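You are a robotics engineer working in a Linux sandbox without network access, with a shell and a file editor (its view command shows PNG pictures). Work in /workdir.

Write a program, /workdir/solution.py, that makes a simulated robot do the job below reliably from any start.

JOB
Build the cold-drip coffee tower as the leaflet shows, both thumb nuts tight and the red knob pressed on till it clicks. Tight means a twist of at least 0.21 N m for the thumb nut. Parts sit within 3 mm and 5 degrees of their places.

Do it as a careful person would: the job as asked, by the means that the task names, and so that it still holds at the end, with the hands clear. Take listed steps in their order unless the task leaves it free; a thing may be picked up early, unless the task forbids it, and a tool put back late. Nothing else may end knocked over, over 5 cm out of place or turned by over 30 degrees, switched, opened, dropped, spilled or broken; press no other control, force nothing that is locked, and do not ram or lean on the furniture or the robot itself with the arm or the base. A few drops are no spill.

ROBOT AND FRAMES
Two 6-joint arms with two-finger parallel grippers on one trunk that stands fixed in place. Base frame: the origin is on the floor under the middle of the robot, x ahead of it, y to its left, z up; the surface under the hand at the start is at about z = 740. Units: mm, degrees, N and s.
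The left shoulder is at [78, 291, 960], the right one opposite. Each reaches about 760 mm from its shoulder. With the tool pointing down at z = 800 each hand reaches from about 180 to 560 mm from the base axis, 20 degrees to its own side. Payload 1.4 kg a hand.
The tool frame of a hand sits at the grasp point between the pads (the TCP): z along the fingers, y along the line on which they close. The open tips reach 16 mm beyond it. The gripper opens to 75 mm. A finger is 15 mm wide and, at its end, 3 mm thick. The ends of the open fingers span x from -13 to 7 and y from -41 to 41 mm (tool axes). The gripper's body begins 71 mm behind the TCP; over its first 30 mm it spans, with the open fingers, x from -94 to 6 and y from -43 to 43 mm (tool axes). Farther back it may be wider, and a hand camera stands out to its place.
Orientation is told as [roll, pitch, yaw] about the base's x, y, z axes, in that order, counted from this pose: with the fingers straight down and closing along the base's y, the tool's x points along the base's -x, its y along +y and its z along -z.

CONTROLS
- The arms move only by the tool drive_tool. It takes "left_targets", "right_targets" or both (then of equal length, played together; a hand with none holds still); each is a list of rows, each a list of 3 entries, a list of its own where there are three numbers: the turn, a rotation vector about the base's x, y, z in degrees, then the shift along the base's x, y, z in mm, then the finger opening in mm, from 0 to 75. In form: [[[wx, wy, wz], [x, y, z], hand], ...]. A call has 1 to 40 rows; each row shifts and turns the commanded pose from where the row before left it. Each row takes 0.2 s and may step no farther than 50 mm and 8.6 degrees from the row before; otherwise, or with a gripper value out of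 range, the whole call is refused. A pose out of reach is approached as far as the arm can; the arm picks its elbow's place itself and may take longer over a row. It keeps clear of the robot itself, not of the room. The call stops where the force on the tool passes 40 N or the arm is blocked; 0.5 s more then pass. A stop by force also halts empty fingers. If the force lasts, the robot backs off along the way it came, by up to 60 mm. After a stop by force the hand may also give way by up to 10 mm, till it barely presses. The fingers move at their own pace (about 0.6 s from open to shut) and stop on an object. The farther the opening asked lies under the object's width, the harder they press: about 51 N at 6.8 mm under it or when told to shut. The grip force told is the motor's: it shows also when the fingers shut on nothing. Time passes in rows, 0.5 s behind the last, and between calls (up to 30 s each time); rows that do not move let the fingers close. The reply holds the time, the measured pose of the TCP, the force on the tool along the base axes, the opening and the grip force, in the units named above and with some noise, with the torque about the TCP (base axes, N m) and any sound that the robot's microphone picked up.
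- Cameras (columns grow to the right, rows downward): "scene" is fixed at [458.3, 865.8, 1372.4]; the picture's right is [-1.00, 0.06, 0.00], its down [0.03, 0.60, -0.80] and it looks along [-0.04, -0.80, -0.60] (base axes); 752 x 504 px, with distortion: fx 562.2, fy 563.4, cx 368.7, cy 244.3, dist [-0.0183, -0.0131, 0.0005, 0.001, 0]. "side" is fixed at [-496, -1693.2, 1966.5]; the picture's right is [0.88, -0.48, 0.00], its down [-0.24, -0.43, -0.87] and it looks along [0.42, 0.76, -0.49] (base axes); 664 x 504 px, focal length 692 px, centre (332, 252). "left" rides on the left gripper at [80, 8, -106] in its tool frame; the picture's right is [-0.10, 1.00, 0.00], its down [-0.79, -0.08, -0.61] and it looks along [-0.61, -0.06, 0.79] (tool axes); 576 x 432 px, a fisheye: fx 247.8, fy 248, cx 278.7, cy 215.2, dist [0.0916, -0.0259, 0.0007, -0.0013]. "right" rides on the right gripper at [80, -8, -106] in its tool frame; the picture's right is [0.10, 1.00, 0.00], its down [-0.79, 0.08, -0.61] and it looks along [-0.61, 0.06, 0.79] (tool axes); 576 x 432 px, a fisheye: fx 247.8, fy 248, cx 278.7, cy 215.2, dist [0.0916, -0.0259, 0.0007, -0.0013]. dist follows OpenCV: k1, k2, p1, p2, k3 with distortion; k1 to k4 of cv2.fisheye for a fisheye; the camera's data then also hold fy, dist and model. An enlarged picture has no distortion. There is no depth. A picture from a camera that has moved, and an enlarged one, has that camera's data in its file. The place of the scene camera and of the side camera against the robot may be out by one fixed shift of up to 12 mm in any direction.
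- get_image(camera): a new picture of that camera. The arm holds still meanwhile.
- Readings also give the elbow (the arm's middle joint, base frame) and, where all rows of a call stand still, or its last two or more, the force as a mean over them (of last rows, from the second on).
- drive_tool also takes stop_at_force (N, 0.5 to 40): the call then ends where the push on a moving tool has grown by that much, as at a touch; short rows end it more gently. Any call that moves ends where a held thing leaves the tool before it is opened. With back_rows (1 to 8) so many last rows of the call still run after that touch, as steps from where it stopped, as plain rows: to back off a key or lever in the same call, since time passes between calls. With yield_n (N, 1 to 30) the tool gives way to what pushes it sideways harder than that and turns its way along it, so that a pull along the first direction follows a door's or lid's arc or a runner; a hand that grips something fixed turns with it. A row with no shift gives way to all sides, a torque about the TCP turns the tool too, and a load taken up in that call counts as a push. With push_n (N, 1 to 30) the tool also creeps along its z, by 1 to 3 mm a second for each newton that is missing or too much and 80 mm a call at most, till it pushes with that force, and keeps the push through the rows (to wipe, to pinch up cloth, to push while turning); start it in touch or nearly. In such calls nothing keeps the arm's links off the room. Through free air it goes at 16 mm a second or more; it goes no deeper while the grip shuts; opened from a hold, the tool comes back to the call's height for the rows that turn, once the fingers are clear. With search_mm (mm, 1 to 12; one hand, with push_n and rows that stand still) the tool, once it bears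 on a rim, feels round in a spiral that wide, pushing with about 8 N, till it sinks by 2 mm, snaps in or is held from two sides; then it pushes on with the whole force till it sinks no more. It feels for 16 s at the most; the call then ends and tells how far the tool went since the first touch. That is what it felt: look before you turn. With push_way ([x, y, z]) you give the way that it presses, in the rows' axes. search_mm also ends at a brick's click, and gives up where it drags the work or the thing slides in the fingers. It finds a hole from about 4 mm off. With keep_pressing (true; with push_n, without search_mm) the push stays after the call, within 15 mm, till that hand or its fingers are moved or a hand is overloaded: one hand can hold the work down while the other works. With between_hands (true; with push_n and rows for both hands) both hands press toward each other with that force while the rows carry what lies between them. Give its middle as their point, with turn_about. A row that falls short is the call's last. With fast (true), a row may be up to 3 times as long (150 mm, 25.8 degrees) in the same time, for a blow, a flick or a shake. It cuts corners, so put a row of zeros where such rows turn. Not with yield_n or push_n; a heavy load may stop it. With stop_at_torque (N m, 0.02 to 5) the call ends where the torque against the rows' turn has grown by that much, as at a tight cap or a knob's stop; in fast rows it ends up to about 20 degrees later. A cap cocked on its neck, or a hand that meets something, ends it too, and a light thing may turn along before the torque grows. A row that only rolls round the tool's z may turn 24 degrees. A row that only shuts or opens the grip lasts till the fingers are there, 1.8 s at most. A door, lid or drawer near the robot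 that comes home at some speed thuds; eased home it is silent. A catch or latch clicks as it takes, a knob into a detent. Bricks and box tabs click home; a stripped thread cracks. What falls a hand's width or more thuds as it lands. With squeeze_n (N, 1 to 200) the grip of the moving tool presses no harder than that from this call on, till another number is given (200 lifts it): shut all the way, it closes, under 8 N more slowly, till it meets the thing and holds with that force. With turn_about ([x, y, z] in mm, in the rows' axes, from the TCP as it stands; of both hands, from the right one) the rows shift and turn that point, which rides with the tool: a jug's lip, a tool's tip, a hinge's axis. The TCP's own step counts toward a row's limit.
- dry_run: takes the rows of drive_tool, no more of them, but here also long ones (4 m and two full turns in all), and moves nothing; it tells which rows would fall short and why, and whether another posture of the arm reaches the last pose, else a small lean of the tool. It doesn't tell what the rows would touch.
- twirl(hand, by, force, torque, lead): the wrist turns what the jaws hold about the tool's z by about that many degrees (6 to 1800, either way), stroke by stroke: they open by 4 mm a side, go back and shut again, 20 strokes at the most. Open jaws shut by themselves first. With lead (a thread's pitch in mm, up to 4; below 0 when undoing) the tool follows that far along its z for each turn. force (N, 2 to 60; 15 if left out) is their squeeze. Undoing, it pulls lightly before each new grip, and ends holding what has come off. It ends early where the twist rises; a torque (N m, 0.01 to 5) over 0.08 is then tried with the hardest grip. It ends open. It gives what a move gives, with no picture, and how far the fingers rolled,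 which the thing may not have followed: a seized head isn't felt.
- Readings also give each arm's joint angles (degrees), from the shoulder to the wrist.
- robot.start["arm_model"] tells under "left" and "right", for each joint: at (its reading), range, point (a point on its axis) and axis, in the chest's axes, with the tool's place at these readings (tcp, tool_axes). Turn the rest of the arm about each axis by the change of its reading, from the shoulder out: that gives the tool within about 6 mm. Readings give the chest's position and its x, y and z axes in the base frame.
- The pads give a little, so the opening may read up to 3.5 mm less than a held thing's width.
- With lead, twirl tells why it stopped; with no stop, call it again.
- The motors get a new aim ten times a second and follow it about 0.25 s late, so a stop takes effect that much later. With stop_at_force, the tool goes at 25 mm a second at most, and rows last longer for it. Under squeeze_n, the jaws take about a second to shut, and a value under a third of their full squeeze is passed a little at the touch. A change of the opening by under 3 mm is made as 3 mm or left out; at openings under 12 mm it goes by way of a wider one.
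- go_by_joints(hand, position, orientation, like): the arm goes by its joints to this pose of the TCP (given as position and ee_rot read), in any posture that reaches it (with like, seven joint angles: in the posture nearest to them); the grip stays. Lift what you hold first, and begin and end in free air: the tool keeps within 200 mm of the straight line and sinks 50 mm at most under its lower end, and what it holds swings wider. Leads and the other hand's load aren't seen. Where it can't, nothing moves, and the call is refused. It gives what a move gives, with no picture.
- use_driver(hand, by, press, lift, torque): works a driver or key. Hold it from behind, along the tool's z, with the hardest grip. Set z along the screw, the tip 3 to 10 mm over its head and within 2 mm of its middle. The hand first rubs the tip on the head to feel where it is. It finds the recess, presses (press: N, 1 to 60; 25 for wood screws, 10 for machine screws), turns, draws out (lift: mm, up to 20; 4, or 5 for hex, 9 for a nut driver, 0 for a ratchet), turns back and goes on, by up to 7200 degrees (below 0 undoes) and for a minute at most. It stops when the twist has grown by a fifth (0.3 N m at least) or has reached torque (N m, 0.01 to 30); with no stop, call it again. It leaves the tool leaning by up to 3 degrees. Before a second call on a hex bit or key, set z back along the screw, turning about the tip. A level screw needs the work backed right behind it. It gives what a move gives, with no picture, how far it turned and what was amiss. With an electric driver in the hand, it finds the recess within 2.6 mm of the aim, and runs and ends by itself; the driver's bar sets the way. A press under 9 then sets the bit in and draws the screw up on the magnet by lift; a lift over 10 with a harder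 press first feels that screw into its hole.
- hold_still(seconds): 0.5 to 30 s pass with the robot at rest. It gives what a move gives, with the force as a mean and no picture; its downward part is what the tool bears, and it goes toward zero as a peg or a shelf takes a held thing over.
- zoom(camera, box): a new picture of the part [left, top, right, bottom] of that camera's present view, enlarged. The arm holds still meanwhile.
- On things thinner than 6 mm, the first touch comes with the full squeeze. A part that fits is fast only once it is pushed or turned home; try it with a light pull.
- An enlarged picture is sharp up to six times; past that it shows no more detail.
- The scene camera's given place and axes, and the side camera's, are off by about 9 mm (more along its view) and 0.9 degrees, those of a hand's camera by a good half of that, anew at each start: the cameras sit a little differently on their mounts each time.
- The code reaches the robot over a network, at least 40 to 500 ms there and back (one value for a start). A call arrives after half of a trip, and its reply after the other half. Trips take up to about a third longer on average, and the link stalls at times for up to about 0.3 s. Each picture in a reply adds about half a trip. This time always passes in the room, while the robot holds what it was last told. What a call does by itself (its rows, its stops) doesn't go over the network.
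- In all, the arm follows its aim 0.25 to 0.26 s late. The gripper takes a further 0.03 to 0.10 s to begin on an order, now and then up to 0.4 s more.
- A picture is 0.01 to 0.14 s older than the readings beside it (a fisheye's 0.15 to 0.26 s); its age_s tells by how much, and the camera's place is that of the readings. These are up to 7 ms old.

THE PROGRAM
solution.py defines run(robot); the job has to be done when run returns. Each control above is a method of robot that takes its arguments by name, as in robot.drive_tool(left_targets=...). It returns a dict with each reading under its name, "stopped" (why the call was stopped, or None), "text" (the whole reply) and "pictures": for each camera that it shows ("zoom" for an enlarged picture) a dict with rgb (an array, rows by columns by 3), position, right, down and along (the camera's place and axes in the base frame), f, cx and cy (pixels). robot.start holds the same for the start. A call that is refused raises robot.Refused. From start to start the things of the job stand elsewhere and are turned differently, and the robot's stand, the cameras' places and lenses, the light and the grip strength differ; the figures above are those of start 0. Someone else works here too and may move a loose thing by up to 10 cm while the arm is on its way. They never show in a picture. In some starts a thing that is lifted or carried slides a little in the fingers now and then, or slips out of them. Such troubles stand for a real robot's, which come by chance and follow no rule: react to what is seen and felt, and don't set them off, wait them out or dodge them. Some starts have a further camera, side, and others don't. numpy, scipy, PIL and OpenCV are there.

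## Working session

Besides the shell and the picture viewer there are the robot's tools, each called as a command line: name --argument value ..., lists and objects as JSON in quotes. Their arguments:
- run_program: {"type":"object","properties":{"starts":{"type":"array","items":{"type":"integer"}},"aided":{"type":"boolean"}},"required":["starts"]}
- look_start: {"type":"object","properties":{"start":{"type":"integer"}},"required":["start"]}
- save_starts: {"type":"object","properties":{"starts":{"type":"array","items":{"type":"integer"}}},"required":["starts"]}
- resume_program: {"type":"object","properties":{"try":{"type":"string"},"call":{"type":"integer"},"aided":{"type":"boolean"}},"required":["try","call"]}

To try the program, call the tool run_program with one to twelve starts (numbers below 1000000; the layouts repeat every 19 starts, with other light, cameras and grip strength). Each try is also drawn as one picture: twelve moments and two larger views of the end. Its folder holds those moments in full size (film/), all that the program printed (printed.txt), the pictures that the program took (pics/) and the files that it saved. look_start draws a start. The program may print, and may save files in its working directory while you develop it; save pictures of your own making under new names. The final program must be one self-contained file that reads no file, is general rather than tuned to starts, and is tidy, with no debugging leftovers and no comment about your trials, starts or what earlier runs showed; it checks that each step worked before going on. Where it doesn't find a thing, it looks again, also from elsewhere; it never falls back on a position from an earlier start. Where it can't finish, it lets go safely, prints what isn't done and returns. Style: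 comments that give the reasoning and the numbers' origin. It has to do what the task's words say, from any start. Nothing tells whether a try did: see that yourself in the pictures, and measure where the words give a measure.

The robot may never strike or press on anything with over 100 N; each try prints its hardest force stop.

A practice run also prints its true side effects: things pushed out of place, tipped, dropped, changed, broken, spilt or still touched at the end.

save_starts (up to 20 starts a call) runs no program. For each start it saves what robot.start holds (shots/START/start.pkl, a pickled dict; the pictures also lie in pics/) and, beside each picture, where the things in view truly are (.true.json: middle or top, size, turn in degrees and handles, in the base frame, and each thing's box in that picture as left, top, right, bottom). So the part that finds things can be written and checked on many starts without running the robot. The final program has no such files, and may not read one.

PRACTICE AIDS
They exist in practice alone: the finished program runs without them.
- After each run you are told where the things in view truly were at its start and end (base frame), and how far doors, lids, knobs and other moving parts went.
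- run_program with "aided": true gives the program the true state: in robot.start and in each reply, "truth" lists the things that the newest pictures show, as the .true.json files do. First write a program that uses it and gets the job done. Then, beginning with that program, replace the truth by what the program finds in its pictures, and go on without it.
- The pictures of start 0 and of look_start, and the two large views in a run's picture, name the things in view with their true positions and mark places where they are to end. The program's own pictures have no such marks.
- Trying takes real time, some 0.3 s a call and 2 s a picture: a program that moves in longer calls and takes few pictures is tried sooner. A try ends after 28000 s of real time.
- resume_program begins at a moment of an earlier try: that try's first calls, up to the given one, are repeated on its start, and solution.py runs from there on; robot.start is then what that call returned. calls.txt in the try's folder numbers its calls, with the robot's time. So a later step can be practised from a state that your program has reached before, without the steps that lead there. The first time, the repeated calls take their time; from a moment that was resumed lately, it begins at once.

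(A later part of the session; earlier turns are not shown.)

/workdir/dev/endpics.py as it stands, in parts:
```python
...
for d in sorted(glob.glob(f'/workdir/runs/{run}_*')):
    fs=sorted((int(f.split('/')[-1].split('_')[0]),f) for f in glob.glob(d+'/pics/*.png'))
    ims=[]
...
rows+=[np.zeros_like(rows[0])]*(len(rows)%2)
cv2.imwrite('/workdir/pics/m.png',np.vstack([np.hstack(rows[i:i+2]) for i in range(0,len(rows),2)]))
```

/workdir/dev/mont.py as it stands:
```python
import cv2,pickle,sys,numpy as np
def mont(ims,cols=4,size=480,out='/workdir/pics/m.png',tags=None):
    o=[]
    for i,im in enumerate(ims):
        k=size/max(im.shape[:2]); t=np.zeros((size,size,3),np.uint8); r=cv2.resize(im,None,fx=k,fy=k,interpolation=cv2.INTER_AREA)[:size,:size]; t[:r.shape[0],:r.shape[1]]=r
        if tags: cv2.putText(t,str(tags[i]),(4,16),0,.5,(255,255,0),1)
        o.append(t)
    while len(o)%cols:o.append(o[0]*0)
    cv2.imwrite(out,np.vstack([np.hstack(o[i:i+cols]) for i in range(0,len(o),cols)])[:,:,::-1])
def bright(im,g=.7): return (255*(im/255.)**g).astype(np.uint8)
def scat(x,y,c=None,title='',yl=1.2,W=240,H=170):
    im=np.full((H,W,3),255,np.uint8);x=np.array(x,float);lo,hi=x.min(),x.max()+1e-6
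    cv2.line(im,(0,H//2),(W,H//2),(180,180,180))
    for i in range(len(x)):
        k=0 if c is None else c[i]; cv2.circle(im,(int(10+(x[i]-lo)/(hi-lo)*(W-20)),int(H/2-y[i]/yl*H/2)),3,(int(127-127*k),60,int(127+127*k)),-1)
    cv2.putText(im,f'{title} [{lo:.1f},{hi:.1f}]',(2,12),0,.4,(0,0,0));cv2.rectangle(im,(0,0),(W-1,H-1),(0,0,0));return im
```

run_program --starts '[60,61,62,63,64,65,66,67]' --aided true

```text
start 60: the program ran to its end; ended at 139 s after 76 calls; force stops 0; side effects: cd nut1 is still touched; picture: runs/045_start60/film.png
truly, at the start (base frame, mm): dripper base middle [457.0, -13.0, 852.0], turned -141.0 degrees; long spacer middle [538.0, 344.0, 800.0], turned -85.0 degrees; short spacer middle [548.0, 244.0, 785.0], turned -85.0 degrees; walnut shelf middle [429.0, 206.0, 746.0], turned -89.0 degrees; long spacer middle [543.0, 294.0, 800.0], turned -85.0 degrees; short spacer middle [553.0, 194.0, 785.0], turned -85.0 degrees; walnut shelf middle [328.0, 181.0, 746.0], turned -78.0 degrees; coffee carafe middle [661.0, -36.0, 777.0], turned 98.0 degrees; filter cup middle [286.0, -162.0, 773.0], turned 16.0 degrees; mesh filter middle [410.0, -328.0, 754.0], turned 124.0 degrees; shower disc middle [446.0, -227.0, 748.0], turned -89.0 degrees; seat collar middle [498.0, -476.0, 748.0], turned 137.0 degrees; water reservoir middle [505.0, -371.0, 779.0], turned -70.0 degrees; valve rod middle [557.0, 145.0, 799.0], turned -85.0 degrees; reservoir lid middle [337.0, -427.0, 748.0], turned -134.0 degrees; thumb nut middle [283.0, 19.0, 747.0], turned -13.0 degrees
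truly, at the end (base frame, mm): dripper base middle [457.0, -13.0, 852.0], turned -141.0 degrees; long spacer middle [538.0, 344.0, 800.0], turned -85.0 degrees; short spacer middle [548.0, 244.0, 785.0], turned -85.0 degrees; walnut shelf middle [429.0, 206.0, 746.0], turned -89.0 degrees; long spacer middle [543.0, 294.0, 800.0], turned -85.0 degrees; short spacer middle [553.0, 194.0, 785.0], turned -85.0 degrees; walnut shelf middle [328.0, 181.0, 746.0], turned -78.0 degrees; coffee carafe middle [661.0, -36.0, 777.0], turned 98.0 degrees; filter cup middle [286.0, -162.0, 773.0], turned 16.0 degrees; mesh filter middle [410.0, -328.0, 754.0], turned 124.0 degrees; shower disc middle [446.0, -227.0, 748.0], turned -89.0 degrees; seat collar middle [498.0, -476.0, 748.0], turned 137.0 degrees; water reservoir middle [505.0, -371.0, 779.0], turned -70.0 degrees; valve rod middle [557.0, 145.0, 799.0], turned -85.0 degrees; reservoir lid middle [337.0, -427.0, 748.0], turned -134.0 degrees; thumb nut middle [283.0, 19.0, 747.0], turned -13.0 degrees

start 61: the program ran to its end; ended at 160 s after 74 calls; force stops 0; side effects: cd tank is still touched; picture: runs/045_start61/film.png
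truly, at the start (base frame, mm): dripper base middle [358.0, 4.0, 852.0], turned 1.0 degrees; long spacer middle [567.0, 247.0, 800.0], turned -95.0 degrees; short spacer middle [557.0, 147.0, 785.0], turned -95.0 degrees; walnut shelf middle [467.0, 232.0, 746.0], turned -86.0 degrees; long spacer middle [562.0, 197.0, 800.0], turned -95.0 degrees; short spacer middle [553.0, 97.0, 785.0], turned -95.0 degrees; walnut shelf middle [378.0, 160.0, 746.0], turned -92.0 degrees; coffee carafe middle [524.0, -50.0, 777.0], turned 125.0 degrees; filter cup middle [527.0, -322.0, 773.0], turned -176.0 degrees; mesh filter middle [506.0, -208.0, 754.0], turned -150.0 degrees; shower disc middle [273.0, -305.0, 748.0], turned 152.0 degrees; seat collar middle [379.0, -455.0, 748.0], turned 61.0 degrees; water reservoir middle [430.0, -342.0, 779.0], turned 136.0 degrees; valve rod middle [548.0, 48.0, 799.0], turned -95.0 degrees; reservoir lid middle [316.0, -105.0, 748.0], turned -98.0 degrees; thumb nut middle [243.0, 326.0, 747.0], turned 110.0 degrees
truly, at the end (base frame, mm): dripper base middle [358.0, 4.0, 852.0], turned 1.0 degrees; long spacer middle [567.0, 247.0, 800.0], turned -95.0 degrees; short spacer middle [557.0, 147.0, 785.0], turned -95.0 degrees; walnut shelf middle [467.0, 232.0, 746.0], turned -86.0 degrees; long spacer middle [562.0, 197.0, 800.0], turned -95.0 degrees; short spacer middle [553.0, 97.0, 785.0], turned -95.0 degrees; walnut shelf middle [378.0, 161.0, 746.0], turned -91.0 degrees; coffee carafe middle [524.0, -50.0, 777.0], turned 125.0 degrees; filter cup middle [527.0, -322.0, 773.0], turned -176.0 degrees; mesh filter middle [506.0, -208.0, 754.0], turned -150.0 degrees; shower disc middle [273.0, -305.0, 748.0], turned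 152.0 degrees; seat collar middle [379.0, -455.0, 748.0], turned 61.0 degrees; water reservoir middle [331.0, 79.0, 837.0], turned 46.0 degrees; valve rod middle [548.0, 48.0, 799.0], turned -95.0 degrees; reservoir lid middle [316.0, -105.0, 748.0], turned -98.0 degrees; thumb nut middle [243.0, 326.0, 747.0], turned 110.0 degrees

start 62: the program ran to its end; ended at 1126 s after 345 calls; force stops 0; side effects: none; picture: runs/045_start62/film.png
truly, at the start (base frame, mm): dripper base middle [289.0, 97.0, 852.0], turned 11.0 degrees; long spacer middle [496.0, 446.0, 800.0], turned -90.0 degrees; short spacer middle [497.0, 346.0, 785.0], turned -90.0 degrees; walnut shelf middle [365.0, 295.0, 746.0], turned 77.0 degrees; long spacer middle [496.0, 396.0, 800.0], turned -90.0 degrees; short spacer middle [497.0, 296.0, 785.0], turned -90.0 degrees; walnut shelf middle [221.0, 375.0, 746.0], turned -98.0 degrees; coffee carafe middle [513.0, 155.0, 777.0], turned -93.0 degrees; filter cup middle [452.0, 39.0, 773.0], turned -12.0 degrees; mesh filter middle [502.0, -146.0, 754.0], turned -83.0 degrees; shower disc middle [376.0, -167.0, 748.0], turned 131.0 degrees; seat collar middle [241.0, -203.0, 748.0], turned 4.0 degrees; water reservoir middle [497.0, -336.0, 779.0], turned -177.0 degrees; valve rod middle [497.0, 246.0, 799.0], turned -90.0 degrees; reservoir lid middle [238.0, 235.0, 748.0], turned 13.0 degrees; thumb nut middle [586.0, 175.0, 747.0], turned 147.0 degrees
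truly, at the end (base frame, mm): dripper base middle [289.0, 97.0, 852.0], turned 11.0 degrees; long spacer middle [526.0, 210.0, 790.0], turned -113.0 degrees; short spacer middle [497.0, 346.0, 785.0], turned -90.0 degrees; walnut shelf middle [365.0, 295.0, 746.0], turned 77.0 degrees; long spacer middle [421.0, -98.0, 790.0], turned 110.0 degrees; short spacer middle [497.0, 296.0, 785.0], turned -90.0 degrees; walnut shelf middle [221.0, 375.0, 746.0], turned -98.0 degrees; coffee carafe middle [228.0, 185.0, 768.0], turned -85.0 degrees; filter cup middle [442.0, 99.0, 773.0], turned 149.0 degrees; mesh filter middle [502.0, -146.0, 754.0], turned -83.0 degrees; shower disc middle [376.0, -167.0, 748.0], turned 131.0 degrees; seat collar middle [241.0, -203.0, 748.0], turned 4.0 degrees; water reservoir middle [497.0, -336.0, 779.0], turned -177.0 degrees; valve rod middle [497.0, 246.0, 799.0], turned -90.0 degrees; reservoir lid middle [236.0, 238.0, 748.0], turned 13.0 degrees; thumb nut middle [586.0, 175.0, 747.0], turned 147.0 degrees

start 63: the program ran to its end; ended at 435 s after 250 calls; force stops 0; side effects: none; picture: runs/045_start63/film.png
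truly, at the start (base frame, mm): dripper base middle [361.0, -28.0, 852.0], turned 6.0 degrees; long spacer middle [582.0, 280.0, 800.0], turned -79.0 degrees; short spacer middle [601.0, 182.0, 785.0], turned -79.0 degrees; walnut shelf middle [481.0, 293.0, 746.0], turned 89.0 degrees; long spacer middle [591.0, 231.0, 800.0], turned -79.0 degrees; short spacer middle [611.0, 133.0, 785.0], turned -79.0 degrees; walnut shelf middle [293.0, 190.0, 746.0], turned 116.0 degrees; coffee carafe middle [487.0, -140.0, 777.0], turned -90.0 degrees; filter cup middle [492.0, -239.0, 773.0], turned -84.0 degrees; mesh filter middle [473.0, 136.0, 754.0], turned -79.0 degrees; shower disc middle [406.0, -217.0, 748.0], turned -97.0 degrees; seat collar middle [371.0, -328.0, 748.0], turned -24.0 degrees; water reservoir middle [403.0, -421.0, 779.0], turned -43.0 degrees; valve rod middle [620.0, 84.0, 799.0], turned -79.0 degrees; reservoir lid middle [274.0, -198.0, 748.0], turned -26.0 degrees; thumb nut middle [521.0, 436.0, 747.0], turned 74.0 degrees
truly, at the end (base frame, mm): dripper base middle [361.0, -28.0, 852.0], turned 6.0 degrees; long spacer middle [582.0, 280.0, 800.0], turned -79.0 degrees; short spacer middle [601.0, 182.0, 785.0], turned -79.0 degrees; walnut shelf middle [481.0, 293.0, 746.0], turned 89.0 degrees; long spacer middle [591.0, 231.0, 800.0], turned -79.0 degrees; short spacer middle [435.0, -144.0, 748.0], turned 30.0 degrees; walnut shelf middle [370.0, 263.0, 746.0], turned 92.0 degrees; coffee carafe middle [516.0, -11.0, 777.0], turned -76.0 degrees; filter cup middle [492.0, -239.0, 773.0], turned -84.0 degrees; mesh filter middle [473.0, 136.0, 754.0], turned -79.0 degrees; shower disc middle [382.0, -212.0, 748.0], turned -97.0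 degrees; seat collar middle [371.0, -328.0, 748.0], turned -24.0 degrees; water reservoir middle [403.0, -421.0, 779.0], turned -43.0 degrees; valve rod middle [620.0, 84.0, 799.0], turned -79.0 degrees; reservoir lid middle [274.0, -198.0, 748.0], turned -26.0 degrees; thumb nut middle [521.0, 436.0, 747.0], turned 74.0 degrees

start 64: the program ran to its end; ended at 1083 s after 463 calls; force stops 2, the hardest at 45 N; side effects: none; picture: runs/045_start64/film.png
truly, at the start (base frame, mm): dripper base middle [558.0, 95.0, 852.0], turned -1.0 degrees; long spacer middle [524.0, 399.0, 800.0], turned -96.0 degrees; short spacer middle [514.0, 300.0, 785.0], turned -96.0 degrees; walnut shelf middle [706.0, 288.0, 746.0], turned -103.0 degrees; long spacer middle [519.0, 349.0, 800.0], turned -96.0 degrees; short spacer middle [509.0, 250.0, 785.0], turned -96.0 degrees; walnut shelf middle [414.0, 398.0, 746.0], turned -98.0 degrees; coffee carafe middle [458.0, -199.0, 777.0], turned 45.0 degrees; filter cup middle [517.0, -96.0, 773.0], turned 153.0 degrees; mesh filter middle [514.0, 1.0, 754.0], turned 4.0 degrees; shower disc middle [354.0, 72.0, 748.0], turned 120.0 degrees; seat collar middle [414.0, -325.0, 748.0], turned 96.0 degrees; water reservoir middle [558.0, -193.0, 779.0], turned 4.0 degrees; valve rod middle [504.0, 200.0, 799.0], turned -96.0 degrees; reservoir lid middle [360.0, -211.0, 748.0], turned -32.0 degrees; thumb nut middle [303.0, 330.0, 747.0], turned -19.0 degrees
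truly, at the end (base frame, mm): dripper base middle [558.0, 95.0, 852.0], turned -1.0 degrees; long spacer middle [524.0, 399.0, 800.0], turned -96.0 degrees; short spacer middle [423.0, 99.0, 775.0], turned -4.0 degrees; walnut shelf middle [706.0, 288.0, 746.0], turned -103.0 degrees; long spacer middle [519.0, 349.0, 800.0], turned -95.0 degrees; short spacer middle [421.0, 200.0, 775.0], turned -83.0 degrees; walnut shelf middle [358.0, 279.0, 746.0], turned -119.0 degrees; coffee carafe middle [458.0, -199.0, 777.0], turned 45.0 degrees; filter cup middle [502.0, 11.0, 768.0], turned -119.0 degrees; mesh filter middle [534.0, -85.0, 754.0], turned 6.0 degrees; shower disc middle [354.0, 72.0, 748.0], turned 120.0 degrees; seat collar middle [414.0, -325.0, 748.0], turned 96.0 degrees; water reservoir middle [464.0, 162.0, 779.0], turned 52.0 degrees; valve rod middle [504.0, 200.0, 799.0], turned -96.0 degrees; reservoir lid middle [360.0, -211.0, 748.0], turned -32.0 degrees; thumb nut middle [426.0, -116.0, 747.0], turned -74.0 degrees

start 65: the program ran to its end; ended at 647 s after 273 calls; force stops 0; side effects: none; picture: runs/045_start65/film.png
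truly, at the start (base frame, mm): dripper base middle [307.0, -106.0, 852.0], turned -3.0 degrees; long spacer middle [553.0, 189.0, 800.0], turned -75.0 degrees; short spacer middle [578.0, 92.0, 785.0], turned -75.0 degrees; walnut shelf middle [383.0, 245.0, 746.0], turned 105.0 degrees; long spacer middle [566.0, 141.0, 800.0], turned -75.0 degrees; short spacer middle [591.0, 44.0, 785.0], turned -75.0 degrees; walnut shelf middle [277.0, 180.0, 746.0], turned -81.0 degrees; coffee carafe middle [480.0, -401.0, 777.0], turned -71.0 degrees; filter cup middle [345.0, -239.0, 773.0], turned 84.0 degrees; mesh filter middle [466.0, -8.0, 754.0], turned 154.0 degrees; shower disc middle [456.0, -308.0, 748.0], turned -94.0 degrees; seat collar middle [351.0, -334.0, 748.0], turned -138.0 degrees; water reservoir middle [460.0, -169.0, 779.0], turned -45.0 degrees; valve rod middle [604.0, -4.0, 799.0], turned -75.0 degrees; reservoir lid middle [337.0, 42.0, 748.0], turned -145.0 degrees; thumb nut middle [192.0, 188.0, 747.0], turned -165.0 degrees
truly, at the end (base frame, mm): dripper base middle [307.0, -106.0, 852.0], turned -3.0 degrees; long spacer middle [552.0, 188.0, 800.0], turned -75.0 degrees; short spacer middle [578.0, 92.0, 785.0], turned -75.0 degrees; walnut shelf middle [432.0, 133.0, 746.0], turned 91.0 degrees; long spacer middle [353.0, 175.0, 790.0], turned 100.0 degrees; short spacer middle [591.0, 43.0, 785.0], turned -75.0 degrees; walnut shelf middle [277.0, 180.0, 746.0], turned -81.0 degrees; coffee carafe middle [480.0, -401.0, 777.0], turned -71.0 degrees; filter cup middle [387.0, -23.0, 773.0], turned 147.0 degrees; mesh filter middle [469.0, -3.0, 754.0], turned 156.0 degrees; shower disc middle [456.0, -308.0, 748.0], turned -94.0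 degrees; seat collar middle [351.0, -334.0, 748.0], turned -138.0 degrees; water reservoir middle [393.0, 296.0, 779.0], turned -77.0 degrees; valve rod middle [604.0, -5.0, 799.0], turned -75.0 degrees; reservoir lid middle [341.0, 42.0, 748.0], turned -145.0 degrees; thumb nut middle [192.0, 188.0, 747.0], turned -165.0 degrees

start 66: the program ran to its end; ended at 373 s after 166 calls; force stops 0; side effects: none; picture: runs/045_start66/film.png
truly, at the start (base frame, mm): dripper base middle [447.0, -75.0, 852.0], turned -91.0 degrees; long spacer middle [528.0, 277.0, 800.0], turned -87.0 degrees; short spacer middle [534.0, 177.0, 785.0], turned -87.0 degrees; walnut shelf middle [437.0, 162.0, 746.0], turned -92.0 degrees; long spacer middle [531.0, 227.0, 800.0], turned -87.0 degrees; short spacer middle [537.0, 127.0, 785.0], turned -87.0 degrees; walnut shelf middle [269.0, -86.0, 746.0], turned -98.0 degrees; coffee carafe middle [572.0, -33.0, 777.0], turned -139.0 degrees; filter cup middle [507.0, -256.0, 773.0], turned 114.0 degrees; mesh filter middle [347.0, -414.0, 754.0], turned -16.0 degrees; shower disc middle [447.0, -370.0, 748.0], turned -87.0 degrees; seat collar middle [413.0, -506.0, 748.0], turned 99.0 degrees; water reservoir middle [541.0, -444.0, 779.0], turned 164.0 degrees; valve rod middle [540.0, 77.0, 799.0], turned -87.0 degrees; reservoir lid middle [365.0, -221.0, 748.0], turned -119.0 degrees; thumb nut middle [667.0, -57.0, 747.0], turned -91.0 degrees
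truly, at the end (base frame, mm): dripper base middle [447.0, -75.0, 852.0], turned -91.0 degrees; long spacer middle [528.0, 277.0, 800.0], turned -87.0 degrees; short spacer middle [534.0, 177.0, 785.0], turned -87.0 degrees; walnut shelf middle [438.0, 162.0, 746.0], turned -92.0 degrees; long spacer middle [431.0, 73.0, 790.0], turned -88.0 degrees; short spacer middle [537.0, 127.0, 785.0], turned -87.0 degrees; walnut shelf middle [269.0, -86.0, 746.0], turned -98.0 degrees; coffee carafe middle [572.0, -33.0, 777.0], turned -139.0 degrees; filter cup middle [507.0, -256.0, 773.0], turned 114.0 degrees; mesh filter middle [329.0, -173.0, 754.0], turned -146.0 degrees; shower disc middle [336.0, 198.0, 748.0], turned 20.0 degrees; seat collar middle [413.0, -506.0, 748.0], turned 99.0 degrees; water reservoir middle [541.0, -444.0, 779.0], turned 164.0 degrees; valve rod middle [540.0, 77.0, 799.0], turned -87.0 degrees; reservoir lid middle [365.0, -221.0, 748.0], turned -119.0 degrees; thumb nut middle [358.0, 108.0, 747.0], turned -96.0 degrees

start 67: the program ran to its end; ended at 628 s after 340 calls; force stops 0; side effects: none; picture: runs/045_start67/film.png
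truly, at the start (base frame, mm): dripper base middle [370.0, 101.0, 852.0], turned -78.0 degrees; long spacer middle [539.0, 449.0, 800.0], turned -90.0 degrees; short spacer middle [540.0, 349.0, 785.0], turned -90.0 degrees; walnut shelf middle [449.0, 339.0, 746.0], turned -84.0 degrees; long spacer middle [540.0, 399.0, 800.0], turned -90.0 degrees; short spacer middle [541.0, 299.0, 785.0], turned -90.0 degrees; walnut shelf middle [335.0, 333.0, 746.0], turned -115.0 degrees; coffee carafe middle [549.0, 39.0, 777.0], turned -107.0 degrees; filter cup middle [530.0, 178.0, 773.0], turned 0.0 degrees; mesh filter middle [367.0, -320.0, 754.0], turned 64.0 degrees; shower disc middle [324.0, -67.0, 748.0], turned -115.0 degrees; seat collar middle [475.0, -82.0, 748.0], turned -43.0 degrees; water reservoir middle [508.0, -237.0, 779.0], turned -82.0 degrees; valve rod middle [541.0, 249.0, 799.0], turned -90.0 degrees; reservoir lid middle [365.0, -213.0, 748.0], turned 52.0 degrees; thumb nut middle [467.0, 516.0, 747.0], turned -89.0 degrees
truly, at the end (base frame, mm): dripper base middle [370.0, 101.0, 852.0], turned -78.0 degrees; long spacer middle [539.0, 449.0, 800.0], turned -89.0 degrees; short spacer middle [540.0, 349.0, 785.0], turned -89.0 degrees; walnut shelf middle [407.0, 299.0, 746.0], turned -120.0 degrees; long spacer middle [540.0, 399.0, 800.0], turned -89.0 degrees; short spacer middle [427.0, 220.0, 775.0], turned -105.0 degrees; walnut shelf middle [335.0, 333.0, 746.0], turned -115.0 degrees; coffee carafe middle [474.0, 265.0, 767.0], turned 150.0 degrees; filter cup middle [488.0, 120.0, 773.0], turned -30.0 degrees; mesh filter middle [396.0, -116.0, 754.0], turned 10.0 degrees; shower disc middle [324.0, -67.0, 748.0], turned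 -115.0 degrees; seat collar middle [475.0, -82.0, 748.0], turned -43.0 degrees; water reservoir middle [508.0, -237.0, 779.0], turned -82.0 degrees; valve rod middle [541.0, 249.0, 799.0], turned -90.0 degrees; reservoir lid middle [365.0, -213.0, 748.0], turned 52.0 degrees; thumb nut middle [467.0, 516.0, 747.0], turned -89.0 degrees
```

```bash
cd /workdir; cp dev/sol_v1.py solution.py; for s in 60 61 62 63 64 65 66 67; do echo == $s; grep -h "dropping\|found\|TROUBLE\|DONE\|SLIP\|STOPPED\|pick up" runs/045_start$s/log.txt | sed 's/ base \[.*//' | cut -c1-190; done
```

```text
== 60
[55 t80 r418] dropping nut 2 [364.03 -17.22 817.37] 11.84607655960081 6.235466910956156
[65 t112 r441] found nut 2 [328.51  39.68 747.7 ] 180 truth [([283.0, 19.0, 747.0], -13.0, 0)]
[65 t112 r443] pick up nut 2 right Grip(tilt=20, tip=1, pad=(1.5, 0, 12), width=28, offset=(0, 0), turn=None) 45
[76 t139 r463] TROUBLE nut 2 the hands find no way to pass the nut truth [([283.0, 19.0, 747.0], -13.0, 0)]
[76 t139 r465] TROUBLE nut 2 the hands find no way to pass the nut truth [([283.0, 19.0, 747.0], -13.0, 0)]
[76 t139 r465] TROUBLE nut 2 GIVEN UP truth [([283.0, 19.0, 747.0], -13.0, 0)]
== 61
[52 t82 r295] dropping reservoir [384.08  70.04 857.85] 12.344861807531212 5.49935152310735
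[61 t118 r369] found reservoir [331.14  81.37 776.07] 102 truth [([331.0, 79.0, 775.0], 47.0, 101)]
[61 t118 r372] pick up reservoir right Grip(tilt=-10, tip=np.float64(21.4), pad=(1.5, 0, 12), width=56, offset=(0, 0), turn=0) -31.490847781933667
[74 t160 r402] TROUBLE reservoir the hands find no way to pass the reservoir truth [([331.0, 79.0, 837.0], 46.0, 102)]
[74 t160 r405] TROUBLE reservoir the hands find no way to pass the reservoir truth [([331.0, 79.0, 837.0], 46.0, 102)]
[74 t160 r405] TROUBLE reservoir GIVEN UP truth [([331.0, 79.0, 837.0], 46.0, 102)]
== 62
[54 t83 r142] dropping cup [336.95  56.55 948.39] 6.1958393359269754 1.0758965689124835
[63 t124 r195] found cup [457.93  97.52 773.14] 180 truth [([457.0, 99.0, 773.0], -118.0, 180)]
[63 t124 r203] pick up cup right Grip(tilt=48, tip=np.float64(13.0), pad=(1.5, 0, 12), width=56, offset=(0, 0), turn=None) 45
[98 t214 r287] STOPPED drive_tool stopped in row 5 (left hand): the force on the tool changed by as much as was asked; the commanded pose now lies on the row's line, as far along as the tool
[101 t218 r291] DONE cup [441.76 101.55 773.  ] truth [([442.0, 99.0, 773.0], 149.0, 0)]
[113 t245 r312] dropping long 2 [532.54 213.99 900.82] 8.353285665678548 6.37998768877964
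[121 t265 r348] found long 2 [528.42 208.82 789.98] 0 truth [([526.0, 210.0, 790.0], -113.0, 0), ([496.0, 396.0, 800.0], -90.0, 0)]
[121 t265 r348] DONE long 2 [528.42 208.82 789.98] truth [([526.0, 210.0, 790.0], -113.0, 0), ([496.0, 396.0, 800.0], -90.0, 0)]
[131 t294 r368] dropping knob [391.76  52.63 936.26] 8.324244625276709 14.182664935634213
[140 t319 r392] found knob [400.66  18.54 747.39] 180 truth []
[140 t319 r400] pick up knob right Grip(tilt=32, tip=1, pad=(1.5, 0, 12), width=24, offset=(0, 0), turn=None) 45
[176 t400 r477] DONE knob [425.29 181.41 747.  ] truth []
[191 t434 r500] dropping carafe [310.1  232.14 907.35] 12.548578323565929 7.188310915508417
[237 t724 r833] TROUBLE carafe test limit truth [([228.0, 185.0, 768.0], -85.0, 90)]
[289 t1002 r1107] TROUBLE carafe test limit truth [([228.0, 185.0, 768.0], -85.0, 90)]
[289 t1002 r1107] TROUBLE carafe GIVEN UP truth [([228.0, 185.0, 768.0], -85.0, 90)]
[300 t1030 r1123] dropping long 1 [462.53 335.2  889.51] 9.794287007081117 6.341014486045786
[308 t1048 r1141] found long 1 [386.24 356.52 760.92] 89 truth [([526.0, 210.0, 790.0], -113.0, 0), ([386.0, 355.0, 760.0], 21.0, 90)]
[308 t1048 r1142] pick up long 1 left Grip(tilt=5, tip=np.float64(2.0000000000000036), pad=(1.5, 0, 12), width=18, offset=(0, 0), turn=0) -68.45678124876065
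[345 t1126 r1201] DONE long 1 [420.03 -98.76 790.  ] truth [([526.0, 210.0, 790.0], -113.0, 0), ([421.0, -98.0, 790.0], 110.0, 0)]
== 63
[53 t76 r406] dropping shelf 1 [452.24 194.2  914.42] 11.464405055139684 14.830898004660197
[61 t97 r438] found shelf 1 [439.15 190.65 762.63] 11 truth [([481.0, 293.0, 746.0], 89.0, 0), ([431.0, 199.0, 761.0], 127.0, 11)]
[79 t129 r462] STOPPED drive_tool stopped in row 4 (left hand): the force on the tool changed by as much as was asked; the commanded pose now lies on the row's line, as far along as the tool
[82 t132 r465] DONE shelf 1 [376.22 258.46 746.  ] truth [([481.0, 293.0, 746.0], 89.0, 0), ([371.0, 264.0, 746.0], 92.0, 0)]
[96 t160 r486] dropping short 1 [445.11 251.93 884.35] 10.235695822025123 16.02524602870603
[104 t177 r511] found short 1 [380.64 267.55 760.14] 91 truth [([601.0, 182.0, 785.0], -79.0, 0), ([370.0, 274.0, 760.0], -103.0, 90)]
[104 t177 r514] pick up short 1 left Grip(tilt=5, tip=np.float64(2.0000000000000018), pad=(1.5, 0, 12), width=18, offset=(0, 0), turn=0) -15.02193922522622
[139 t251 r582] STOPPED drive_tool stopped in row 4 (right hand): the held thing left the tool; the commanded pose is now the measured one
[139 t251 r582] SLIP short 1 [ 419.35 -120.53  757.18] 0.0 truth [([601.0, 182.0, 785.0], -79.0, 0), ([435.0, -144.0, 748.0], 30.0, 90)]
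[139 t251 r582] TROUBLE short 1 the short slipped out of the fingers truth [([601.0, 182.0, 785.0], -79.0, 0), ([435.0, -144.0, 748.0], 30.0, 90)]
[146 t270 r602] found short 1 [ 431.63 -151.67  749.89] 89 truth [([601.0, 182.0, 785.0], -79.0, 0), ([435.0, -144.0, 748.0], 30.0, 90)]
[166 t306 r628] STOPPED drive_tool stopped in row 6 (right hand): the force on the tool changed by as much as was asked; the commanded pose now lies on the row's line, as far along as the to
[209 t369 r683] STOPPED drive_tool stopped in row 5 (right hand): the force on the tool changed by as much as was asked; the commanded pose now lies on the row's line, as far along as the to
[230 t401 r711] STOPPED drive_tool stopped in row 6 (right hand): the force on the tool changed by as much as was asked; the commanded pose now lies on the row's line, as far along as the to
[247 t432 r740] STOPPED drive_tool stopped in row 5 (right hand): the force on the tool changed by as much as was asked; the commanded pose now lies on the row's line, as far along as the to
[250 t435 r742] TROUBLE short 1 room made truth [([601.0, 182.0, 785.0], -79.0, 0), ([435.0, -144.0, 748.0], 30.0, 90)]
[250 t435 r742] TROUBLE short 1 GIVEN UP truth [([601.0, 182.0, 785.0], -79.0, 0), ([435.0, -144.0, 748.0], 30.0, 90)]
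== 64
[53 t79 r149] dropping short 2 [451.81 187.44 939.56] 4.438438577727226 19.066674951679737
[61 t96 r176] found short 2 [385.54 147.36 748.74] 91 truth [([388.0, 146.0, 748.0], -26.0, 90), ([509.0, 250.0, 785.0], -96.0, 0)]
[61 t96 r181] pick up short 2 right Grip(tilt=48, tip=np.float64(2.0000000000000018), pad=(1.5, 0, 12), width=18, offset=(0, 0), turn=0) 62.65094858354229
[96 t175 r253] DONE short 2 [422.95  98.74 775.  ] truth [([423.0, 99.0, 775.0], -4.0, 180), ([509.0, 250.0, 785.0], -96.0, 0)]
[109 t198 r273] dropping nut 1 [479.56 247.05 897.31] 6.192378430045372 0.1795338579801964
[118 t220 r296] found nut 1 [471.42 261.08 753.77] 46 truth [([303.0, 330.0, 747.0], -19.0, 0)]
[135 t252 r323] STOPPED drive_tool stopped in row 5 (left hand): the force on the tool changed by as much as was asked; the commanded pose now lies on the row's line, as far along as the too
[152 t284 r353] STOPPED drive_tool stopped in row 5 (left hand): the force on the tool changed by as much as was asked; the commanded pose now lies on the row's line, as far along as the too
[171 t318 r386] STOPPED drive_tool stopped in row 5 (left hand): the force on the tool changed by as much as was asked; the commanded pose now lies on the row's line, as far along as the too
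[191 t349 r419] STOPPED drive_tool stopped in row 6 (left hand): the force on the tool changed by as much as was asked; the commanded pose now lies on the row's line, as far along as the too
[207 t379 r445] STOPPED drive_tool stopped in row 30 (left hand): the force on the tool passed its limit at 45 N (the readings are from after the stop); the commanded pose is now the measure
[208 t383 r446] STOPPED drive_tool stopped in row 11 (left hand): the force on the tool passed its limit at 41 N (the readings are from after the stop); the commanded pose is now the measure
[217 t403 r466] STOPPED drive_tool stopped in row 4 (left hand): the force on the tool changed by as much as was asked; the commanded pose now lies on the row's line, as far along as the too
[220 t406 r468] DONE nut 1 [375.55 163.63 747.  ] truth [([303.0, 330.0, 747.0], -19.0, 0)]
[230 t427 r483] dropping nut 2 [400.68 297.46 871.4 ] 8.47213915140501 0.39157704143793737
[238 t444 r500] found nut 2 [431.09 280.06 747.46] 180 truth [([430.0, 280.0, 747.0], 179.0, 180)]
[238 t444 r504] pick up nut 2 left Grip(tilt=20, tip=1, pad=(1.5, 0, 12), width=28, offset=(0, 0), turn=None) 0
[273 t519 r573] DONE nut 2 [ 421.61 -118.06  747.  ] truth [([426.0, -116.0, 747.0], -74.0, 0)]
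[285 t543 r589] dropping cup [508.53  23.4  921.51] 6.199891177425801 22.09663814076231
[299 t608 r653] found cup [508.91 -31.07 769.39] 68 truth [([510.0, -31.0, 769.0], -179.0, 68)]
[337 t688 r732] STOPPED drive_tool stopped in row 6 (right hand): the force on the tool changed by as much as was asked; the commanded pose now lies on the row's line, as far along as the to
[378 t771 r817] STOPPED drive_tool stopped in row 6 (right hand): the force on the tool changed by as much as was asked; the commanded pose now lies on the row's line, as far along as the to
[398 t807 r841] TROUBLE cup the fingers did not close well on the cup truth [([502.0, 11.0, 768.0], -119.0, 68)]
[443 t1020 r1038] TROUBLE cup test limit truth [([502.0, 11.0, 768.0], -119.0, 68)]
[443 t1020 r1038] TROUBLE cup GIVEN UP truth [([502.0, 11.0, 768.0], -119.0, 68)]
[454 t1049 r1054] dropping reservoir [460.66 163.58 971.27] 9.260623042346495 18.692865652865905
[463 t1083 r1090] found reservoir [467.82 161.74 779.13] 0 truth [([464.0, 162.0, 779.0], 52.0, 0)]
[463 t1083 r1090] DONE reservoir [467.82 161.74 779.13] truth [([464.0, 162.0, 779.0], 52.0, 0)]
== 65
[51 t78 r141] dropping shelf 2 [340.65  67.91 896.6 ] 10.791502766108596 52.75624128590631
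[60 t103 r184] found shelf 2 [377.84  72.72 755.19] 18 truth [([388.0, 70.0, 755.0], 122.0, 18), ([277.0, 180.0, 746.0], -81.0, 0)]
[76 t139 r212] STOPPED drive_tool stopped in row 5 (left hand): the force on the tool changed by as much as was asked; the commanded pose now lies on the row's line, as far along as the tool
[79 t142 r216] DONE shelf 2 [421.81 138.23 746.  ] truth [([433.0, 133.0, 746.0], 91.0, 0), ([277.0, 180.0, 746.0], -81.0, 0)]
[87 t157 r226] TROUBLE nut 2 drop the fingers did not get round the nut truth [([192.0, 188.0, 747.0], -165.0, 0)]
[95 t194 r255] found nut 2 [177.17 188.67 747.03] 0 truth [([192.0, 188.0, 747.0], -165.0, 0)]
[95 t194 r255] DONE nut 2 [177.17 188.67 747.03] truth [([192.0, 188.0, 747.0], -165.0, 0)]
[112 t226 r283] dropping long 1 [474.86  48.81 921.8 ] 11.90263453909061 19.942709938068827
[121 t255 r321] found long 1 [511.89 100.18 749.38] 90 truth [([552.0, 188.0, 800.0], -75.0, 0), ([522.0, 96.0, 748.0], 178.0, 90)]
[121 t255 r325] pick up long 1 right Grip(tilt=48, tip=np.float64(2.0000000000000036), pad=(1.5, 0, 12), width=18, offset=(0, 0), turn=0) 88.62951398590445
[161 t339 r397] DONE long 1 [341.03 177.03 790.  ] truth [([552.0, 188.0, 800.0], -75.0, 0), ([353.0, 175.0, 790.0], 100.0, 0)]
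[174 t369 r420] dropping reservoir [393.8   79.4  862.49] 13.350046502273882 8.109846293966342
[183 t402 r465] found reservoir [402.72  71.53 791.07] 0 truth [([412.0, 70.0, 791.0], -59.0, 0)]
[197 t447 r497] STOPPED drive_tool stopped in row 28 (right hand): the held thing left the tool; the commanded pose is now the measured one
[197 t447 r497] SLIP reservoir [ 481.28 -102.04  794.47] 22.9 truth [([501.0, -38.0, 769.0], -10.0, 90)]
[197 t447 r497] TROUBLE reservoir the reservoir slipped out of the fingers truth [([501.0, -38.0, 769.0], -10.0, 90)]
[211 t502 r586] found reservoir [492.17 -32.83 768.95] 89 truth [([501.0, -38.0, 769.0], -10.0, 90)]
[211 t502 r588] pick up reservoir right Grip(tilt=42, tip=np.float64(21.4), pad=(1.5, 0, 12), width=56, offset=(0, 0), turn=0) 81.02844421043494
[253 t586 r657] DONE reservoir [383.85 301.22 779.  ] truth [([393.0, 296.0, 779.0], -77.0, 0)]
[264 t613 r678] dropping cup [370.97 -26.79 926.63] 15.714474067201287 22.43722596460367
[273 t646 r716] found cup [377.75 -19.91 773.02] 0 truth [([387.0, -23.0, 773.0], 147.0, 0)]
[273 t646 r716] DONE cup [377.75 -19.91 773.02] truth [([387.0, -23.0, 773.0], 147.0, 0)]
== 66
[52 t87 r258] dropping mesh [ 317.59 -143.48  898.24] 6.781550225982909 18.792452085655853
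[60 t105 r279] found mesh [ 335.78 -174.57  753.8 ] 0 truth [([329.0, -173.0, 754.0], -146.0, 0)]
[60 t105 r279] DONE mesh [ 335.78 -174.57  753.8 ] truth [([329.0, -173.0, 754.0], -146.0, 0)]
[71 t129 r301] dropping knob [314.05 -49.   912.33] 9.612409339079116 2.281647756248418
[79 t146 r319] found knob [369.93 -77.52 747.  ] 0 truth []
[79 t146 r319] DONE knob [369.93 -77.52 747.  ] truth []
[94 t184 r348] dropping nut 2 [398.12 116.03 840.57] 3.588898751118937 17.409979657609618
[103 t210 r375] found nut 2 [361.89 107.95 746.96] 0 truth [([358.0, 108.0, 747.0], -96.0, 180)]
[103 t210 r375] DONE nut 2 [361.89 107.95 746.96] truth [([358.0, 108.0, 747.0], -96.0, 180)]
[116 t239 r398] dropping long 1 [436.64  73.61 941.26] 2.1613833121942605 7.306614710577421
[124 t259 r425] found long 1 [436.95  73.14 790.08] 0 truth [([528.0, 277.0, 800.0], -87.0, 0), ([431.0, 73.0, 790.0], -88.0, 0)]
[124 t259 r425] DONE long 1 [436.95  73.14 790.08] truth [([528.0, 277.0, 800.0], -87.0, 0), ([431.0, 73.0, 790.0], -88.0, 0)]
[137 t298 r451] dropping disc [395.86 189.42 816.35] 6.660357560556953 18.930407665126253
[146 t330 r496] found disc [404.14 190.45 760.03] 22 truth [([400.0, 189.0, 757.0], 21.0, 23)]
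[163 t369 r530] STOPPED drive_tool stopped in row 4 (left hand): the force on the tool changed by as much as was asked; the commanded pose now lies on the row's line, as far along as the too
[166 t372 r533] DONE disc [340.8  199.16 748.5 ] truth [([336.0, 198.0, 748.0], 20.0, 0)]
== 67
[51 t74 r255] dropping mesh [334.63  38.68 929.73] 8.455912791961582 5.885310687722409
[60 t99 r281] found mesh [252.39  26.53 753.35] 126 truth [([247.0, 30.0, 753.0], 132.0, 126)]
[60 t99 r289] pick up mesh left Grip(tilt=-10, tip=np.float64(13.409826874118071), pad=(1.5, 0, 12), width=48, offset=(0, 0), turn=0) -9.056078802105532
[96 t170 r358] STOPPED drive_tool stopped in row 6 (right hand): the force on the tool changed by as much as was asked; the commanded pose now lies on the row's line, as far along as the too
[99 t172 r361] DONE mesh [ 400.93 -120.32  753.75] truth [([396.0, -116.0, 754.0], 10.0, 0)]
[111 t195 r382] dropping carafe [521.33 209.74 895.74] 9.523398745467187 11.352618410420831
[138 t314 r567] found carafe [509.35 263.6  773.65] 80 truth [([497.0, 260.0, 773.0], 171.0, 80)]
[158 t360 r598] STOPPED drive_tool stopped in row 6 (left hand): the force on the tool changed by as much as was asked; the commanded pose now lies on the row's line, as far along as the too
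[180 t396 r627] STOPPED drive_tool stopped in row 6 (left hand): the force on the tool changed by as much as was asked; the commanded pose now lies on the row's line, as far along as the too
[201 t429 r656] STOPPED drive_tool stopped in row 5 (left hand): the force on the tool changed by as much as was asked; the commanded pose now lies on the row's line, as far along as the too
[219 t459 r682] STOPPED drive_tool stopped in row 6 (left hand): the force on the tool changed by as much as was asked; the commanded pose now lies on the row's line, as far along as the too
[237 t486 r704] STOPPED drive_tool stopped in row 6 (left hand): the force on the tool changed by as much as was asked; the commanded pose now lies on the row's line, as far along as the too
[240 t488 r707] TROUBLE carafe room made truth [([474.0, 265.0, 767.0], 150.0, 90)]
[257 t514 r726] STOPPED drive_tool stopped in row 5 (left hand): the force on the tool changed by as much as was asked; the commanded pose now lies on the row's line, as far along as the too
[277 t541 r748] STOPPED drive_tool stopped in row 5 (left hand): the force on the tool changed by as much as was asked; the commanded pose now lies on the row's line, as far along as the too
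[299 t571 r772] STOPPED drive_tool stopped in row 5 (left hand): the force on the tool changed by as much as was asked; the commanded pose now lies on the row's line, as far along as the too
[316 t596 r792] STOPPED drive_tool stopped in row 6 (left hand): the force on the tool changed by as much as was asked; the commanded pose now lies on the row's line, as far along as the too
[337 t624 r815] STOPPED drive_tool stopped in row 5 (left hand): the force on the tool changed by as much as was asked; the commanded pose now lies on the row's line, as far along as the too
[340 t628 r818] TROUBLE carafe room made truth [([474.0, 265.0, 767.0], 150.0, 90)]
[340 t628 r818] TROUBLE carafe GIVEN UP truth [([474.0, 265.0, 767.0], 150.0, 90)]
```

```bash
cd /workdir; cat dev/sv.py | head -20; cat > dev/vc.py <<'E'
"""vc.py RUN:call ... : the views taken at or just before these calls"""
import sys,glob,cv2,numpy as np
ims=[]
for a in sys.argv[1:]:
    r,c=a.split(':'); d=glob.glob(f'/workdir/runs/*{r}')[-1]
    lo,hi=map(int,c.split('-'))
    for n,f in sorted((int(f.split('/')[-1].split('_')[0]),f) for f in glob.glob(d+'/pics/*.png')):
        if lo<=n<=hi:
            im=cv2.resize((255*(cv2.imread(f)/255.)**.7).astype(np.uint8)[::-1,::-1],(260,260),interpolation=cv2.INTER_AREA); cv2.putText(im,f'{r[-2:]} {n}',(3,14),0,.5,(0,255,255),1,cv2.LINE_AA); ims.append(im)
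C=5; ims+=[np.zeros_like(ims[0])]*(-len(ims)%C)
cv2.imwrite('/workdir/pics/m.png',np.vstack([np.hstack(ims[i:i+C]) for i in range(0,len(ims),C)]))
E
ls runs/045_start63/pics | grep png | sed -n 30,70p | tr '\n' ' '; python3 dev/vc.py 045_start62:193-200 045_start63:142-148 045_start64:114-120 045_start64:295-301 045_start66:99-105 045_start67:134-140
```

```text
#!/usr/bin/env python3
"""sv.py RUN n1 n2 ... | a-b : montage of overlay views"""
import sys,glob; sys.path.insert(0,'/workdir/dev')
from mont import *
run=glob.glob(f'/workdir/runs/*{sys.argv[1]}')[-1]; ns=[]
for a in sys.argv[2:]:
    ns+=list(range(int(a.split('-')[0]),int(a.split('-')[1])+1)) if '-' in a else [int(a)]
ims=[cv2.imread(f'{run}/v/{n:03d}.jpg') for n in ns]; ims=[i[:,:,::-1] for i in ims if i is not None]
cols=min(len(ims),3 if len(ims)<=6 else 4); mont(ims,cols=cols,size=576 if cols<=3 else 440)
035_right.png 036_zoom.png 037_zoom.png 039_left.png 040_zoom.png 041_zoom.png 042_right.png 043_zoom.png 044_zoom.png 049_zoom.png 052_zoom.png 066_zoom.png 069_zoom.png 072_zoom.png 076_zoom.png 078_zoom.png 089_zoom.png 097_zoom.png 101_zoom.png 104_zoom.png 119_zoom.png 121_zoom.png 124_zoom.png 128_zoom.png 130_zoom.png 139_zoom.png 144_zoom.png 148_zoom.png 159_zoom.png 163_zoom.png 167_zoom.png 170_zoom.png 172_zoom.png 176_zoom.png 179_zoom.png 189_zoom.png 197_zoom.png 201_zoom.png 204_zoom.png 212_zoom.png 221_zoom.png 
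```

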